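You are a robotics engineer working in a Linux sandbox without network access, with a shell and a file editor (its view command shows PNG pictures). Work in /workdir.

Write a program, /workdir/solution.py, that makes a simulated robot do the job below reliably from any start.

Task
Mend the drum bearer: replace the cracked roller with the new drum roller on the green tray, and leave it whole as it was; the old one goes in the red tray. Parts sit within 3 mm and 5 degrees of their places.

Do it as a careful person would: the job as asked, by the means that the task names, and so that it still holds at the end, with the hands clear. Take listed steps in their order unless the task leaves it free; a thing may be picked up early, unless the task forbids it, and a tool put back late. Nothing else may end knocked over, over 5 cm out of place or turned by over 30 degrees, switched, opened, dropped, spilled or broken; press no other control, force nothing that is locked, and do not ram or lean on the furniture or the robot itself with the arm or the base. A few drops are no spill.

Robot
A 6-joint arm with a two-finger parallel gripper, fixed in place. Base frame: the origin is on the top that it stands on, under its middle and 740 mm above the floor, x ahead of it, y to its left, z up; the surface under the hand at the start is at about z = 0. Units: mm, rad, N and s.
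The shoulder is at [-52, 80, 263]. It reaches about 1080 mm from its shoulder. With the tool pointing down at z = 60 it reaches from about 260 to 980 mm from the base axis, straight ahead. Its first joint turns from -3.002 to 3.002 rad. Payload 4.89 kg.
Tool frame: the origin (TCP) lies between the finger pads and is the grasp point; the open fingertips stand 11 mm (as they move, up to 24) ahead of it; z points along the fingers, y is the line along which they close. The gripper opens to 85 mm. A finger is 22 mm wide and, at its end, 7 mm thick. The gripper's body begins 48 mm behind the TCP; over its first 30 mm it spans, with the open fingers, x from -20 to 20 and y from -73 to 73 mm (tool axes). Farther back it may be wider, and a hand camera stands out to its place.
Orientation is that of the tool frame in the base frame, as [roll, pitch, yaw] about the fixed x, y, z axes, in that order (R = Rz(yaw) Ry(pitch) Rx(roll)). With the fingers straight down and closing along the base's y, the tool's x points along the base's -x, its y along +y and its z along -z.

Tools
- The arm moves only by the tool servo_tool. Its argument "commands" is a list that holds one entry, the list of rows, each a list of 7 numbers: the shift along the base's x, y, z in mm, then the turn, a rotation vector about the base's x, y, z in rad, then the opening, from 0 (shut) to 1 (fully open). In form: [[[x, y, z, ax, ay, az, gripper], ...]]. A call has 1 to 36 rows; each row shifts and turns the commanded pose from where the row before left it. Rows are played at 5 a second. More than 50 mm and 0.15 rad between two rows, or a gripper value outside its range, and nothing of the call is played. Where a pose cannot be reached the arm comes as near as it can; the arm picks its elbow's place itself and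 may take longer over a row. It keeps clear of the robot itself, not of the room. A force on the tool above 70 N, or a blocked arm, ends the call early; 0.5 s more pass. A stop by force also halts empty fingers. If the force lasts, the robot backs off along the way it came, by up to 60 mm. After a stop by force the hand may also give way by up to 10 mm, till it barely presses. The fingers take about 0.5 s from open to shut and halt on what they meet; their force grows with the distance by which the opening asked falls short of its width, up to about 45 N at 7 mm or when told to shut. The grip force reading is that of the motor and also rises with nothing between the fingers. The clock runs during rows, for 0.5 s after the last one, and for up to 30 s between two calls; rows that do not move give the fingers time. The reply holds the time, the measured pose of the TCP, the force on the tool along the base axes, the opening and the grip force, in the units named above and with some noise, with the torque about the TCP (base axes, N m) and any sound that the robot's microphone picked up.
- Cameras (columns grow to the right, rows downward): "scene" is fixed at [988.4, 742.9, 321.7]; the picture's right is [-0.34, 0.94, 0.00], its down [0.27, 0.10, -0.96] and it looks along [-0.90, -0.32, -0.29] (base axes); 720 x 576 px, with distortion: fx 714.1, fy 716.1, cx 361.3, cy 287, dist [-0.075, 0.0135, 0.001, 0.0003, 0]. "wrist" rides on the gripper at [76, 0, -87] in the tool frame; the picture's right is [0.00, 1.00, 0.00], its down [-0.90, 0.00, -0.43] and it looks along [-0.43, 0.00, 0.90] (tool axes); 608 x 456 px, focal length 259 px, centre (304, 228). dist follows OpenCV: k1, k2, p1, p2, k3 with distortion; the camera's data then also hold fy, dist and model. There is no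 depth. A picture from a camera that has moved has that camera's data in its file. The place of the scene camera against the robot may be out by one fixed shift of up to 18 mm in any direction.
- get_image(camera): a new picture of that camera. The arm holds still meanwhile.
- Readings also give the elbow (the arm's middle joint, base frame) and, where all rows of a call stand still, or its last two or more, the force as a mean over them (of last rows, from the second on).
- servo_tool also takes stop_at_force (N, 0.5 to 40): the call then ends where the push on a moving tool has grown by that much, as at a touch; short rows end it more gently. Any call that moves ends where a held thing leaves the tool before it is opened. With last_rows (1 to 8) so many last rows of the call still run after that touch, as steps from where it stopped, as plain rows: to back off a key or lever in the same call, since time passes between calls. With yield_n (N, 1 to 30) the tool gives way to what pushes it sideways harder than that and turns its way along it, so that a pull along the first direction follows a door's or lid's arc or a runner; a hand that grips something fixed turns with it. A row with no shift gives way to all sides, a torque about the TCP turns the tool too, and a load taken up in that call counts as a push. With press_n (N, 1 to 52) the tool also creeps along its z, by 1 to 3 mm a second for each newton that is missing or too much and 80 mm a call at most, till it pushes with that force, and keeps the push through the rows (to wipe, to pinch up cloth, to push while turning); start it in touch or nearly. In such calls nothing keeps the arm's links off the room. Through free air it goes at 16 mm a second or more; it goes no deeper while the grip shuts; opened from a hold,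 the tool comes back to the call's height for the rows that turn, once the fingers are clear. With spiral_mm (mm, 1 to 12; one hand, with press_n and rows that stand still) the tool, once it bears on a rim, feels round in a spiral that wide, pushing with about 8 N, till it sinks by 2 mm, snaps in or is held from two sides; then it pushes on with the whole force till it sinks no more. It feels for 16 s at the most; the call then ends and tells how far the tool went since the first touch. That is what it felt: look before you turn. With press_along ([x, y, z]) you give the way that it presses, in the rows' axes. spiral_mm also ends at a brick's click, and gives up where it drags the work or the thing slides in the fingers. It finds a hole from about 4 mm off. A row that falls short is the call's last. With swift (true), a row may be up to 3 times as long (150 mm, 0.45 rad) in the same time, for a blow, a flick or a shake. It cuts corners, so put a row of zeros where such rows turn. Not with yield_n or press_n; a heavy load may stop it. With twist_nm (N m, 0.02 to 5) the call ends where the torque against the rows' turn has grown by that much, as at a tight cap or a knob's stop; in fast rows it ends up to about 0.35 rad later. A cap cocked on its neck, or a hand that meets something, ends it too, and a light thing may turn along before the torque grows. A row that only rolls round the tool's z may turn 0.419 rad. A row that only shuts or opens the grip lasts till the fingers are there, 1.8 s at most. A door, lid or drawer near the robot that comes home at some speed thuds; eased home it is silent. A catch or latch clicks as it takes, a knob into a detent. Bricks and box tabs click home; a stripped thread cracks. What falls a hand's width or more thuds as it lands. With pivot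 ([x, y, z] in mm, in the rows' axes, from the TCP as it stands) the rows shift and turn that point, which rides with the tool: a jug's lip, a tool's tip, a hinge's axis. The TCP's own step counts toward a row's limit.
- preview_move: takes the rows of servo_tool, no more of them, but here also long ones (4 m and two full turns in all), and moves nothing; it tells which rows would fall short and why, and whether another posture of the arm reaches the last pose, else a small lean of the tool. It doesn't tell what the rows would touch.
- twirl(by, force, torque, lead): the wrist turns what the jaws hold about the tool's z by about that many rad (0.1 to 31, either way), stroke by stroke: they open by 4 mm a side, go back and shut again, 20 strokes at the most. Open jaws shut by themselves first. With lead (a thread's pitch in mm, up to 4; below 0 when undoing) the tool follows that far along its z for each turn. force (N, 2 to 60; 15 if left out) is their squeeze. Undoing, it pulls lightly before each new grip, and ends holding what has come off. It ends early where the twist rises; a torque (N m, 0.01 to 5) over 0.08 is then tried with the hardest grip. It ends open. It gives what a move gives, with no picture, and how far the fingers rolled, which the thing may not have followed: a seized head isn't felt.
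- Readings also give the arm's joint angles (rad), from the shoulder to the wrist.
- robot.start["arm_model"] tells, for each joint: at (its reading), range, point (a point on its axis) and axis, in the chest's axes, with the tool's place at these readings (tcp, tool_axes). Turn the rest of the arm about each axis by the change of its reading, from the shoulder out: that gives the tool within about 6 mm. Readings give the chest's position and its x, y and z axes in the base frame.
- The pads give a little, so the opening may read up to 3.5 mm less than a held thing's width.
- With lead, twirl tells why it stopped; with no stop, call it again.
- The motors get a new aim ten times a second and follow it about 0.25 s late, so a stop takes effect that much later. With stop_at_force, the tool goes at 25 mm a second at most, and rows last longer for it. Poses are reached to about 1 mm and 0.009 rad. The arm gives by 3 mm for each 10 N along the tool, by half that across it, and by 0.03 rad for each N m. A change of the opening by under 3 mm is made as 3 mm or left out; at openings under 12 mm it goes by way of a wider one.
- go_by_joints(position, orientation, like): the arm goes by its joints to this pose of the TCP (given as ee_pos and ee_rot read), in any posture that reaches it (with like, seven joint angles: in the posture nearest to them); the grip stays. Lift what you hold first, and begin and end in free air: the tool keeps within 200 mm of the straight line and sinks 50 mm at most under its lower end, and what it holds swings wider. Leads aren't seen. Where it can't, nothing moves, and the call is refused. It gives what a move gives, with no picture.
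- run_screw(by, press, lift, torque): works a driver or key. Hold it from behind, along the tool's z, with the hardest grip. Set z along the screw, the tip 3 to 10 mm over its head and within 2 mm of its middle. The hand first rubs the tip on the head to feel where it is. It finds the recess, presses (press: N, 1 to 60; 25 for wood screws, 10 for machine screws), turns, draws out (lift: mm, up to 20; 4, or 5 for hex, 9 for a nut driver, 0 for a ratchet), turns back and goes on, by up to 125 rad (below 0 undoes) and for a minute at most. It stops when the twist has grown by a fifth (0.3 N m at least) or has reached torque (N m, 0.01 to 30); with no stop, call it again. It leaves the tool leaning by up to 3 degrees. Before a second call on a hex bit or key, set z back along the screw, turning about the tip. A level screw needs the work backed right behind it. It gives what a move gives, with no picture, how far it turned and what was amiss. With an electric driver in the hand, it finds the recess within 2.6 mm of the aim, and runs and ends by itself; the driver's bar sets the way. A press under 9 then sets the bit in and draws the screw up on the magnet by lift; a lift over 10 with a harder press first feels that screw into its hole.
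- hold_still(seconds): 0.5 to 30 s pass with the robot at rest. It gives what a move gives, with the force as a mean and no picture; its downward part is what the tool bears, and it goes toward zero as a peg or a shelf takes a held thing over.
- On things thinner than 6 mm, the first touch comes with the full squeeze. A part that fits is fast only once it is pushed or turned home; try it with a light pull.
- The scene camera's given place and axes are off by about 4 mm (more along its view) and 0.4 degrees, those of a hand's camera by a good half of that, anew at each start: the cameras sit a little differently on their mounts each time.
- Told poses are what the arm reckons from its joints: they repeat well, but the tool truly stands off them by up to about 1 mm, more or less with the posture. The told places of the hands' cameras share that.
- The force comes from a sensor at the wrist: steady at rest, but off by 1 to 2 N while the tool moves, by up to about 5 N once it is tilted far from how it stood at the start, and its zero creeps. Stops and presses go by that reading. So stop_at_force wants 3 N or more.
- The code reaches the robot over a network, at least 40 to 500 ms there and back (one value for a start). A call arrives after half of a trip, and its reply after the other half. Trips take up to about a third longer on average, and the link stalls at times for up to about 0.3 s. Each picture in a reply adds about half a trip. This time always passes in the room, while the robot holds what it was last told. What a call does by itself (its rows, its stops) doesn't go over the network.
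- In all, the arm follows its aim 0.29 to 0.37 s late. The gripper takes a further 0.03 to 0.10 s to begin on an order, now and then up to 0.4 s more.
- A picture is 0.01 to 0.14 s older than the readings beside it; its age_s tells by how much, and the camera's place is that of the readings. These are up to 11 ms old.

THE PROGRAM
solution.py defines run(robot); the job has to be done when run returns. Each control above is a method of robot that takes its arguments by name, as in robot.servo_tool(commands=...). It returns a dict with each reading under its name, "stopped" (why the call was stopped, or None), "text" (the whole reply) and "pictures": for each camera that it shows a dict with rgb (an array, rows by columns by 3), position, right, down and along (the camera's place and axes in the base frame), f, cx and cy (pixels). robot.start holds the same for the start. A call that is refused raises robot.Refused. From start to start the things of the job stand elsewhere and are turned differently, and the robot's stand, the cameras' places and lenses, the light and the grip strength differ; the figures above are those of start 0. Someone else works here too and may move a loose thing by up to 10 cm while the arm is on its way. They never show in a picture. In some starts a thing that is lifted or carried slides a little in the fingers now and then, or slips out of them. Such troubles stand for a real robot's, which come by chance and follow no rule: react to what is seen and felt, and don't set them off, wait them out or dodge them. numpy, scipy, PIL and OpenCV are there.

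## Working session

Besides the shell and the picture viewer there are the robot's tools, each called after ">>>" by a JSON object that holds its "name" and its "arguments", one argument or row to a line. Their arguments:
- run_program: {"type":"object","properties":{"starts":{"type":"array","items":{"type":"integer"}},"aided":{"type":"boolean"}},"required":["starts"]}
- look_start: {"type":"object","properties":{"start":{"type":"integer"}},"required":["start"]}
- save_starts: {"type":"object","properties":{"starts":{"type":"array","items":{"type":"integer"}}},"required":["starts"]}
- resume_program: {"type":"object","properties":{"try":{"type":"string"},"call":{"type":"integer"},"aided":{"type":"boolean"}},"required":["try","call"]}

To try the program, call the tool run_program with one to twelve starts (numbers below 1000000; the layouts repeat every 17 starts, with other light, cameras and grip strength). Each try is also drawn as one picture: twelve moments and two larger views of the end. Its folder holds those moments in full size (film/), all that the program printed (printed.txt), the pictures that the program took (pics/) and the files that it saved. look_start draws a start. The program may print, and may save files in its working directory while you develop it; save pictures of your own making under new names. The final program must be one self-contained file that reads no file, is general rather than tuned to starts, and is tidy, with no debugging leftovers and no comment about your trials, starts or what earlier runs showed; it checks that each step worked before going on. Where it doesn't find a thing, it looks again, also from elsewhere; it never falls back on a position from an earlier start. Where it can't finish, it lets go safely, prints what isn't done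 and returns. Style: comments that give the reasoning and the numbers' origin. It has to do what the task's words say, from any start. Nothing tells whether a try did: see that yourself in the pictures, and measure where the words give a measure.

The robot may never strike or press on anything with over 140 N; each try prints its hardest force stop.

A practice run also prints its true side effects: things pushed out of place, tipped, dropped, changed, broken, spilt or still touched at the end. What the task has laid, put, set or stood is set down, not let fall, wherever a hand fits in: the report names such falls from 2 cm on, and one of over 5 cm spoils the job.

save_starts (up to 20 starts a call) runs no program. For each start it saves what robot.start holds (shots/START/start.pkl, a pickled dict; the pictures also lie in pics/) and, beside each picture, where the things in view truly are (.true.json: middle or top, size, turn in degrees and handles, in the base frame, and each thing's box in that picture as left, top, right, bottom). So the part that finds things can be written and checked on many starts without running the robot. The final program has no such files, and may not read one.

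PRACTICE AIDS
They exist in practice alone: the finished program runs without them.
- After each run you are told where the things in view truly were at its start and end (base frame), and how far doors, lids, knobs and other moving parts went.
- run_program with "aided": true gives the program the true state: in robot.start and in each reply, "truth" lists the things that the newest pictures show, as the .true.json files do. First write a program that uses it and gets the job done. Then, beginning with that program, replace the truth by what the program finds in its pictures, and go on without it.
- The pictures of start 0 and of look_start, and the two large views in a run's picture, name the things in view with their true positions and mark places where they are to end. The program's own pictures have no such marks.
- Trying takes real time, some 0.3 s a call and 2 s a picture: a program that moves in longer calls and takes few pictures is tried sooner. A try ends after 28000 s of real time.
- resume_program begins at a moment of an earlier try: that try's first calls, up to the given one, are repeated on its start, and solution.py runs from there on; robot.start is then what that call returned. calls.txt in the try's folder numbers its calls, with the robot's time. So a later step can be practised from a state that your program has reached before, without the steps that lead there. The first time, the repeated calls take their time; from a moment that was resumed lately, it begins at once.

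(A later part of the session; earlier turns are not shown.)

```bash
cd /workdir && cat p3_job.py
```

```text
# -------------------------------------------------------------------- the job

HIGH = 320.0        # TCP height that passes over the leaflet (265 mm)
LOOK = 100.0        # TCP height for close looks: the fingertips clear the caps (69 mm)
CARRY = 80.0        # height of a carried part's underside, over the caps too
FINGER_PLAY = 16.0  # the fingers go down this much wider than the part
# Near its base the arm can't point straight down, but can with leaning fingers.
LEANS = (0.0, 0.26, 0.44, 0.61)
# Leaning back brings the camera down to the table, leaning far forward the wrist.
LEAN_RANGE = (-0.3, 1.1)
UPRIGHT = 0.14      # a part tilted less than this is simply picked up


def grasp_pose(body, yaw, lean):
    """The pose in which the pads close across the part's diameter.

    The fingertips' lowest corner comes 7 mm under its middle, but stays 2 mm
    over what it rests on; a finger is 22 mm wide.  A point 5 mm from the tip
    is put on the part's middle line.
    """
    lowest = max(body.underside + 2, body.centre[2] - 7)
    pads = np.array([*body.centre[:2], lowest + 11 * abs(np.sin(lean)) + 5 * np.cos(lean)])
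    return Pose(pads - attitude(yaw, lean).apply([0, 0, fingertip(2 * body.part.radius) - 5]), yaw, lean)


class Hold:
    """How a part sits in the hand."""

    def __init__(self, body, pose):
        self.part = body.part
        self.offset, self.axis = attitude(pose.yaw, pose.lean).inv().apply([body.centre - pose.position, body.axis])
        self.upright_lean = float(np.arctan2(self.axis[0], -self.axis[2]))

    def body(self, pose):
        offset, axis = attitude(pose.yaw, pose.lean).apply([self.offset, self.axis])
        return Cylinder(self.part, pose.position + offset, axis)

    def pose(self, place, underside):
        """The pose that holds the part over a place, as upright as the hand can."""
        pose = Pose(np.zeros(3), inward(place), float(np.clip(self.upright_lean, *LEAN_RANGE)))
        body = self.body(pose)
        return pose._replace(position=np.array([*(place[:2] - body.centre[:2]), underside - body.underside]))


class Job:
    def __init__(self, robot):
        self.robot, self.arm = robot, Arm(robot)
        self.mount = np.zeros(6)            # the hand camera's mounting error
        self.axle = self.twin = None        # the axle being mended, and the other one
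        self.on_axle = [OLD_ROLLER, COLLAR, CAP]
        self.last_seen = {}                 # part: its middle
        self.trays = {}                     # colour: outline
        self.table = None                   # from bare_table
        self.hold = None
        self.to_do = ["take off the axle cap", "take off the thrust collar",
                      "lay the cracked roller in the red tray", "fit the new roller",
                      "fit the thrust collar", "snap on the axle cap"]

    # ---- looking

    def look(self):
        fingers = Fingers(self.arm.pose, self.arm.reply["grip_width"])
        return View(self.robot.get_image(camera="wrist")["pictures"]["wrist"], [fingers]).mounted(self.mount)

    def look_from(self, poses):
        views = []
        for pose in poses:
            self.arm.move(pose)
            views.append(self.look())
        return views

    def climb(self):
        """Get up high.  Over the bearer the way is known to be free."""
        pose = self.arm.pose
        if pose.position[2] < HIGH - 30 and self.axle is not None:
            self.arm.move(over(self.axle, max(LOOK + 15, pose.position[2]), lean=LEANS[1]))
            self.arm.move(over(self.axle, HIGH, lean=LEANS[1]))
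        elif pose.position[2] < HIGH:
            self.arm.move(at_least(pose, HIGH))

    def come_down(self):
        if self.arm.pose.position[2] > 200:
            self.arm.move(over(self.axle, HIGH, lean=LEANS[1]))
            self.arm.move(over(self.axle, LOOK + 15, lean=LEANS[1]))

    def look_from_above(self, place):
        """Two views, about 120 mm apart, from where the arm can be when high up."""
        self.climb()
        radius = np.clip(gap(place, FIRST_JOINT), 460, 700)
        views = []
        for side in (-0.12, 0.12):
            # Swing round the base in short chords instead of cutting across it.
            start, goal = azimuth(self.arm.pose.position), azimuth(place) + side
            angles = np.linspace(start, goal, 2 + int(abs(goal - start) / 0.6))[1:]
            way = [over(FIRST_JOINT + radius * heading(angle), HIGH, lean=LEANS[1]) for angle in angles]
            if self.arm.reaches(way):
                for pose in way:
                    self.arm.move(pose)
                views.append(self.look())
        return views

    def search(self, what, examine, hints, near=None):
        """Look from above until examine(views) finds something.

        First near the given place, then where hints(view) point in the scene
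        camera's picture, and at last along an arc round the base.
        """
        def lookouts():
            if near is not None:
                yield near
            yield from hints(View(self.robot.get_image(camera="scene")["pictures"]["scene"]))[:3]
            middle = self.robot.start["ee_pos"] if self.axle is None else self.axle
            for swing, radius in ((0, 460), (0.5, 460), (0.3, 700), (-0.3, 700), (-0.5, 460), (-1, 500), (1, 500)):
                yield FIRST_JOINT + radius * heading(azimuth(middle) + swing)

        for place in lookouts():
            views = self.look_from_above(place)
            found = examine(views) if views else None
            if found is not None:
                return found, views
        raise Unfinished(f"the {what} is nowhere to be seen")

    def find_bearer(self):
        (self.axle, self.twin), views = self.search(
            "bearer", lambda views: sight_bearer(views, self.on_axle), sight_stacks, self.axle)
        for part in self.on_axle:
            self.last_seen[part] = Cylinder.seated(part, self.axle).centre
        self.table = bare_table(views, Plate(self.axle, self.twin), self.axle)
        return views

    def calibrate(self, views):
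        """Measure both axles and the hand camera's mounting error together.

        The camera sits some mm off its told place, and a bore leaves 0.3 mm
        of play.  Seen with the hand turned and leaning, the stacks stay put
        only for the true mounting, which fixes all to about 0.3 mm.
        """
        self.come_down()
        for turn, lean in ((0.0, LEANS[2]), (1.3, 0.0), (-1.3, 0.0)):
            pose = over(self.axle, LOOK + 10, turn, lean)
            if self.arm.reaches([pose]):
                views = views + self.look_from([pose])

        def scene_at(values):
            bodies = stack(values[6:8]) + stack(values[8:])
            return [(view.mounted(values[:6]), bodies) for view in views]

        values, score = fit(scene_at, [0] * 6 + [*self.axle, *self.twin], [3] * 3 + [0.006] * 3 + [6] * 4,
                            (14, 8, 4, 2, 2))
        if len(views) < 3 or score < 0.75 or abs(gap(values[6:8], values[8:]) - AXLE_SPACING) > 2:
            raise Mishap("the views of the bearer don't agree")
        self.mount, self.axle, self.twin = values[:6], values[6:8], values[8:]
        return [view.mounted(self.mount) for view in views]

    def note_trays(self, views):
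        """Keep the fullest outline of each tray that these views show."""
        for colour in ("red", "green"):
            outlines = [outline for view in views if (outline := sight_tray(view, colour)) is not None]
            if outlines:
                self.trays[colour] = max(outlines, key=cv2.contourArea)

    def find_tray(self, colour, near=None):
        def outlines(views):
            return [outline for view in views if (outline := sight_tray(view, colour)) is not None]

        _, views = self.search(f"{colour} tray", lambda views: outlines(views) or None,
                               lambda view: [middle_of(outline) for outline in outlines([view])], near)
        self.note_trays(views)

    def survey(self):
        """Find the bearer and both trays before anything is taken apart."""
        for _ in range(3):
            try:
                views = self.calibrate(self.find_bearer())
                break
            except Mishap as mishap:
                print(f"Survey: {mishap}; looking again.")
                self.arm.move(raised(self.arm.pose, 10))
        else:
            raise Unfinished("the bearer could not be measured")
        self.note_trays(views)
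        for colour in ("red", "green"):
            if colour not in self.trays:
                self.find_tray(colour)
        roller = measure(NEW_ROLLER, views[:2], [], self.possible)
        self.last_seen[NEW_ROLLER] = roller.centre if roller else np.append(middle_of(self.trays["green"]), 15)

    def bearer_in_place(self, views, parts):
        """Follow the bearer, which stands loose.  False if it has gone far."""
        axle, twin, score = fit_bearer(views, self.axle, self.twin, parts)
        if score > CONFIRMED and max(gap(axle, self.axle), gap(twin, self.twin)) > 1.2:
            # Under 1.2 mm the survey's many views are the better measure.
            self.axle, self.twin = axle, twin
        return score > CONFIRMED

    def possible(self, body):
        """Could a loose part be here?  Rules out the twin stack and the leaflet."""
        on_bearer = Plate(self.axle, self.twin).distance(body.centre) < 20
        return gap(body.centre, self.twin) > 15 and -8 < body.underside < (CARRY if on_bearer else TRAY_RIM)

    def is_on_axle(self, body):
        return gap(body.centre, self.axle) < 6 and body.underside > PLATE_TOP + 5

    def look_closely(self, part):
        """Measure a part from two sides where it was last seen; None if it isn't there."""
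        self.come_down()
        self.arm.opening = FULLY_OPEN
        for _ in range(3):
            place = self.last_seen[part]
            ways = ([over(place, LOOK, turn, lean), over(place, LOOK, 0.0, lean)] for lean in LEANS for turn in (0.8, -0.8))
            poses = next(filter(self.arm.reaches, ways), None)
            if poses is None:
                raise Unfinished(f"the {part.name} lies out of reach")
            views = self.look_from(poses)
            self.note_trays(views)
            if gap(place, self.axle) < 60 and not self.bearer_in_place(views, [p for p in self.on_axle if p is not part]):
                self.find_bearer()
                self.come_down()
                continue
            places = [place, Cylinder.seated(part, self.axle).centre]
            # A part that was moved between the two pictures shows in the second alone.
            body = measure(part, views, places, self.possible)
            if body is None:
                return None
            self.last_seen[part] = body.centre
            if gap(body.centre, place) < 40:
                return body
        return None

    def locate(self, part):
        for _ in range(3):
            body = self.look_closely(part) or self.look_closely(part)
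            if body:
                return body
            print(f"The {part.name} is not where it was; searching.")
            near = self.last_seen[part]
            body, _ = self.search(
                part.name, lambda views: measure(part, views, [], self.possible) if len(views) > 1 else None,
                lambda view: sorted(view.sightings(part, part.height / 2), key=lambda p: gap(p, near)), near)
            self.last_seen[part] = body.centre
        raise Unfinished(f"the {part.name} could not be measured")

    # ---- where there is room

    def others(self, part):
        return [(other, place) for other, place in self.last_seen.items() if other is not part]

    def free_spot(self, part, leans=(0.0,)):
        """A place on the table near the axle with room for the open hand."""
        places, room = self.table
        # Half of the open hand is 50 mm wide at the fingertips, 73 mm higher up.
        good = (room > 55) & (Plate(self.axle, self.twin).distance(places) > 55)
        for other, place in self.others(part):
            good &= np.linalg.norm(places - place[:2], axis=1) > other.radius + 55
        cramped = np.maximum(0, 380 - np.linalg.norm(places - FIRST_JOINT, axis=1))
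        cost = np.linalg.norm(places - self.axle, axis=1) - np.minimum(room, 110) + cramped
        while good.any():
            spot = places[np.flatnonzero(good)[cost[good].argmin()]]
            if self.arm.reaches([over(spot, z, lean=lean) for lean in leans for z in (LOOK, 20, LOOK)]):
                return spot
            good &= np.linalg.norm(places - spot, axis=1) > 40
        raise Unfinished("there is no free place on the table")

    def finger_room(self, body, yaw):
        """The least distance from the open fingers to anything beside the part."""
        points = np.array([body.centre[:2] + side * (body.part.radius + out) * heading(yaw + np.pi / 2) + x * heading(yaw)
                           for side in (-1, 1) for out in (3, 10, 17) for x in (-12, 0, 12)])
        # The fingers are broader at the height of the twin's cap, hence 10 mm more.
        room = [gap(point, self.twin) - NEW_ROLLER.radius - 10 for point in points]
        if not self.is_on_axle(body):
            room += [gap(point, self.axle) - 15 for point in points]
            room += [gap(point, place) - other.radius for other, place in self.others(body.part) for point in points]
            room += [abs(depth_in(outline, point)) - 8 for outline in self.trays.values() for point in points]
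            if body.underside < PLATE_TOP - 4:
                room += list(Plate(self.axle, self.twin).distance(points))
        return min(room)

    # ---- picking up

    def plan_grasp(self, body, place, level):
        """A grasp that has room for the fingers and can also set the part down at `place`."""
        home = inward(body.centre)
        if body.tilt > UPRIGHT:
            # Close across the tilt, so that leaning the hand rights the part.
            slope = np.arctan2(body.axis[1], body.axis[0])
            yaws = sorted((home + wrap(slope + side - home) for side in (0, np.pi)), key=lambda yaw: abs(yaw - home))
            leans = (LEAN_RANGE[0], *LEANS) if body.part is CAP else LEANS
        else:
            yaws = [home + turn for turn in (0, 0.4, -0.4, 0.8, -0.8, 1.2, -1.2, 1.57, -1.57)]
            yaws.sort(key=lambda yaw: -min(self.finger_room(body, yaw), 4))
            leans = LEANS
        for yaw in yaws:
            for lean in leans:
                grasp = grasp_pose(body, yaw, lean)
                hold = Hold(body, grasp)
                if self.arm.reaches([at_least(grasp, LOOK), grasp, at_least(grasp, LOOK),
                                     hold.pose(place, CARRY), hold.pose(place, level)]):
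                    return grasp
        raise Unfinished(f"the {body.part.name} lies out of reach")

    def pick(self, body, grasp):
        arm, part = self.arm, body.part
        width = 2 * part.radius
        arm.opening = width + FINGER_PLAY
        arm.move(at_least(grasp, LOOK))

        # A last look with the fingertips just over the part: it may have been
        # moved, and from here the camera's errors are smallest.
        arm.move(raised(grasp, body.centre[2] - body.underside + 14), step=20)
        seen, score = fit_part([self.look()], body, [3, 3, 0.3], 0.01, (8, 4, 2, 2))
        if score < CONFIRMED or gap(seen.centre, body.centre) > 5:
            raise Mishap("it is no longer where it was")
        grasp = grasp_pose(seen, grasp.yaw, grasp.lean)
        if arm.ease_down(grasp):
            # A finger is on a rim.  Gripping higher will do if half the wall is left.
            arm.shift(1.5, 2)
            if arm.pose.position[2] - grasp.position[2] > part.height / 2:
                raise Mishap("a finger met something beside it")

        arm.set_fingers(width + 3)
        hold = Hold(seen, arm.pose)
        hold.offset[1] = 0.0        # the pads centre it
        if part is CAP and self.is_on_axle(seen):
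            self.pull_cap()
        else:
            arm.send([STILL] * 3, [width - 2, 0, 0])
        self.hold = hold
        if abs(arm.reply["grip_width"] - width) > 3:
            raise Mishap("the fingers did not close on it")
        arm.held_width, arm.opening = arm.reply["grip_width"], 0.0

        # Straight up along the axle.  A pull of 10 N would lift the bearer.
        if self.is_on_axle(seen):
            start = arm.pose.position[2]
            if arm.shift(AXLE_TOP + 3 - hold.body(arm.pose).underside, 4, touch=8):
                arm.shift(start - arm.pose.position[2], 4, touch=8)
                self.release()
                raise Mishap("it binds on the axle")
        if part in self.on_axle:
            self.on_axle.remove(part)
        arm.move(raised(arm.pose, CARRY - hold.body(arm.pose).underside), step=20)

    def pull_cap(self):
        """Draw the cap over its catch (7 to 12 N) while the grip tightens.

        A sudden hard grip alone springs the cap, and it then snaps back on
        so fast that the bearer comes up with it.  Rising in the same rows
        carries it clear of the catch as soon as it is free.
        """
        rises, openings = [0.1, 0.3, 1.5, 2, 2, 2, 0, 0], [17, 14, 11, 8, 8, 8, 8, 8]
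        self.arm.send([[0, 0, z, 0, 0, 0] for z in rises], openings)
        if self.arm.push < -5:
            self.arm.shift(-sum(rises), 2)
            self.release()
            raise Mishap("it sticks on the axle")

    def check_hold(self, view):
        """See whether the part has slid in the fingers, and allow for it."""
        pose = self.arm.pose
        believed = self.hold.body(pose)
        closing = attitude(pose.yaw, pose.lean).apply([0, 1, 0])
        seen, score = fit_held(view, believed, closing)
        if score < CONFIRMED:
            raise Mishap("it sits askew in the fingers")
        # One picture tells little about a shift along its line of sight, and
        # a small part's tilt only to 0.06 rad; so only a clear slide counts.
        shift = seen.centre - believed.centre
        across = unit(np.cross(closing, believed.centre - view.origin))
        if abs(shift @ across) < 1.2 and np.linalg.norm(seen.axis - believed.axis) < 0.09:
            seen = Cylinder(seen.part, believed.centre + (shift @ closing) * closing, believed.axis)
        self.hold = Hold(seen, pose)

    # ---- setting down

    def release(self):
        """Open, and draw the fingers straight up."""
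        arm = self.arm
        width = arm.reply["grip_width"]
        self.hold = None
        arm.set_fingers(width + FINGER_PLAY if width > 5 else FULLY_OPEN)
        arm.move(at_least(raised(arm.pose, 5), LOOK), step=20)

    def lay(self, place, level):
        """Lower the part by feel until it rests, and let go."""
        arm, hold = self.arm, self.hold
        arm.move(hold.pose(place, CARRY))
        # 2 mm rows are slow enough to stop within about 10 N.
        arm.move(hold.pose(place, level + TRAY_RIM + 4), step=20)
        if not arm.shift(-TRAY_RIM - 4 - 8, 2, touch=4):
            raise Mishap("it found nothing to rest on")
        self.last_seen[hold.part] = np.append(place, level + hold.part.height / 2)
        self.release()

    def lay_in_red_tray(self):
        """The tray is light and may have been shifted: look at it from straight above."""
        for _ in range(4):
            place = middle_of(self.trays["red"])
            self.arm.move(self.hold.pose(place, CARRY))
            view = self.look()
            outline = sight_tray(view, "red")
            if outline is None:
                self.find_tray("red", place)
                self.come_down()
                continue
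            self.trays["red"] = outline
            if depth_in(outline, place) > 70:
                self.check_hold(view)
                return self.lay(place, TRAY_FLOOR)
        raise Mishap("the red tray keeps moving")

    def line_up(self):
        """Bring the held part over the axle, checking both in a picture."""
        arm = self.arm
        for _ in range(4):
            arm.move(self.hold.pose(self.axle, CARRY))
            view = self.look()
            self.check_hold(view)
            axle = self.axle
            if not self.bearer_in_place([view.behind(self.hold.body(arm.pose))], self.on_axle):
                self.find_bearer()
                self.come_down()
            elif gap(axle, self.axle) < 3:
                return
        raise Mishap("the bearer keeps moving")

    def slide_on(self):
        """Thread the held part down the axle to its seat."""
        arm, part = self.arm, self.hold.part

        def left():
            return self.hold.body(arm.pose).underside - part.seat

        self.line_up()
        if not arm.ease_down(self.hold.pose(self.axle, AXLE_TOP + 3)):
            arm.shift(-left() - 3, 2, touch=6)
        # Over 0.7 mm off, the bore catches on the axle's tip or on the step
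        # under it.  The cap's catch stops it 1.4 mm short in any case.
        for _ in range(3):
            if left() < 3.5:
                break
            arm.send([STILL] * 2, press_n=8, press_along=[0, 0, -1], spiral_mm=3)
        if left() > 3.5:
            raise Mishap("it does not go down the axle")
        if part is CAP:
            self.snap_cap()
        self.last_seen[part] = Cylinder.seated(part, self.axle).centre
        self.release()

    def snap_cap(self):
        """Push till the catch takes (about 25 N); the arm gives 3 mm for each 10 N."""
        arm = self.arm
        arm.sounds = arm.sounds[arm.sounds.rfind("pop") + 1:]
        while "snap" not in arm.sounds and arm.push < 45:
            start = arm.push
            arm.send([[0, 0, -1, 0, 0, 0]] * 4 + [STILL] * 2)
            if arm.push < start + 2:
                break       # it slides in the fingers
        arm.shift(0.3 * max(arm.push, 0), 2)

    # ---- the steps

    def recover(self):
        """After a mishap, leave the hand empty and clear of the things."""
        arm = self.arm
        arm.held_width = None
        if self.hold:
            self.last_seen[self.hold.part] = np.append(self.hold.body(arm.pose).centre[:2], self.hold.part.height / 2)
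        if self.hold and arm.grips_something:
            arm.move(raised(arm.pose, max(0, CARRY - self.hold.body(arm.pose).underside)), step=10)
            self.lay(self.free_spot(self.hold.part, [arm.pose.lean]), 0.0)
        else:
            self.release()
            arm.send([STILL] * 8)       # whatever fell comes to rest

    def bring(self, part, goal, put, is_there):
        """Get a part to its place.  goal() tells where that is, put() takes it there."""
        laid = False
        for _ in range(8):
            try:
                body = self.locate(part)
                if laid and is_there(body):
                    print(f"Done: {self.to_do.pop(0)}.")
                    return
                laid = False
                if body.tilt > UPRIGHT:
                    spot = self.free_spot(part, [LEAN_RANGE[1]])
                    self.pick(body, self.plan_grasp(body, spot, 0.0))
                    self.lay(spot, 0.0)
                else:
                    place, level = goal()
                    self.pick(body, self.plan_grasp(body, place, level))
                    put(place)
                    laid = True
            except Mishap as mishap:
                print(f"The {part.name}: {mishap}; trying again.")
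                self.recover()
        raise Unfinished(f"the {part.name} could not be brought to its place")

    def park(self, part):
        self.bring(part, lambda: (self.free_spot(part), 0.0), lambda place: self.lay(place, 0.0),
                   lambda body: Plate(self.axle, self.twin).distance(body.centre) > part.radius)

    def scrap_old_roller(self):
        self.bring(OLD_ROLLER, lambda: (middle_of(self.trays["red"]), TRAY_FLOOR), lambda _: self.lay_in_red_tray(),
                   lambda body: depth_in(self.trays["red"], body.centre) > body.part.radius and body.tilt < UPRIGHT)

    def mount_part(self, part):
        self.bring(part, lambda: (self.axle, part.seat), lambda _: self.slide_on(),
                   lambda body: gap(body.centre, self.axle) < 2.5 and abs(body.underside - part.seat) < 3)
        self.on_axle.append(part)

    def do(self):
        self.survey()
        self.park(CAP)
        self.park(COLLAR)
        self.scrap_old_roller()
        for part in (NEW_ROLLER, COLLAR, CAP):
            self.mount_part(part)
        self.arm.move(over(self.axle, 200, lean=LEANS[1]))


def run(robot):
    job = Job(robot)
    try:
        job.do()
    except (Unfinished, Mishap, robot.Refused) as reason:
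        print(f"Stopped: {reason}.  Not done: {'; '.join(job.to_do)}.")
        try:
            job.recover()
        except (Unfinished, Mishap, robot.Refused) as reason:
            print(f"The hand could not be cleared: {reason}.")
```

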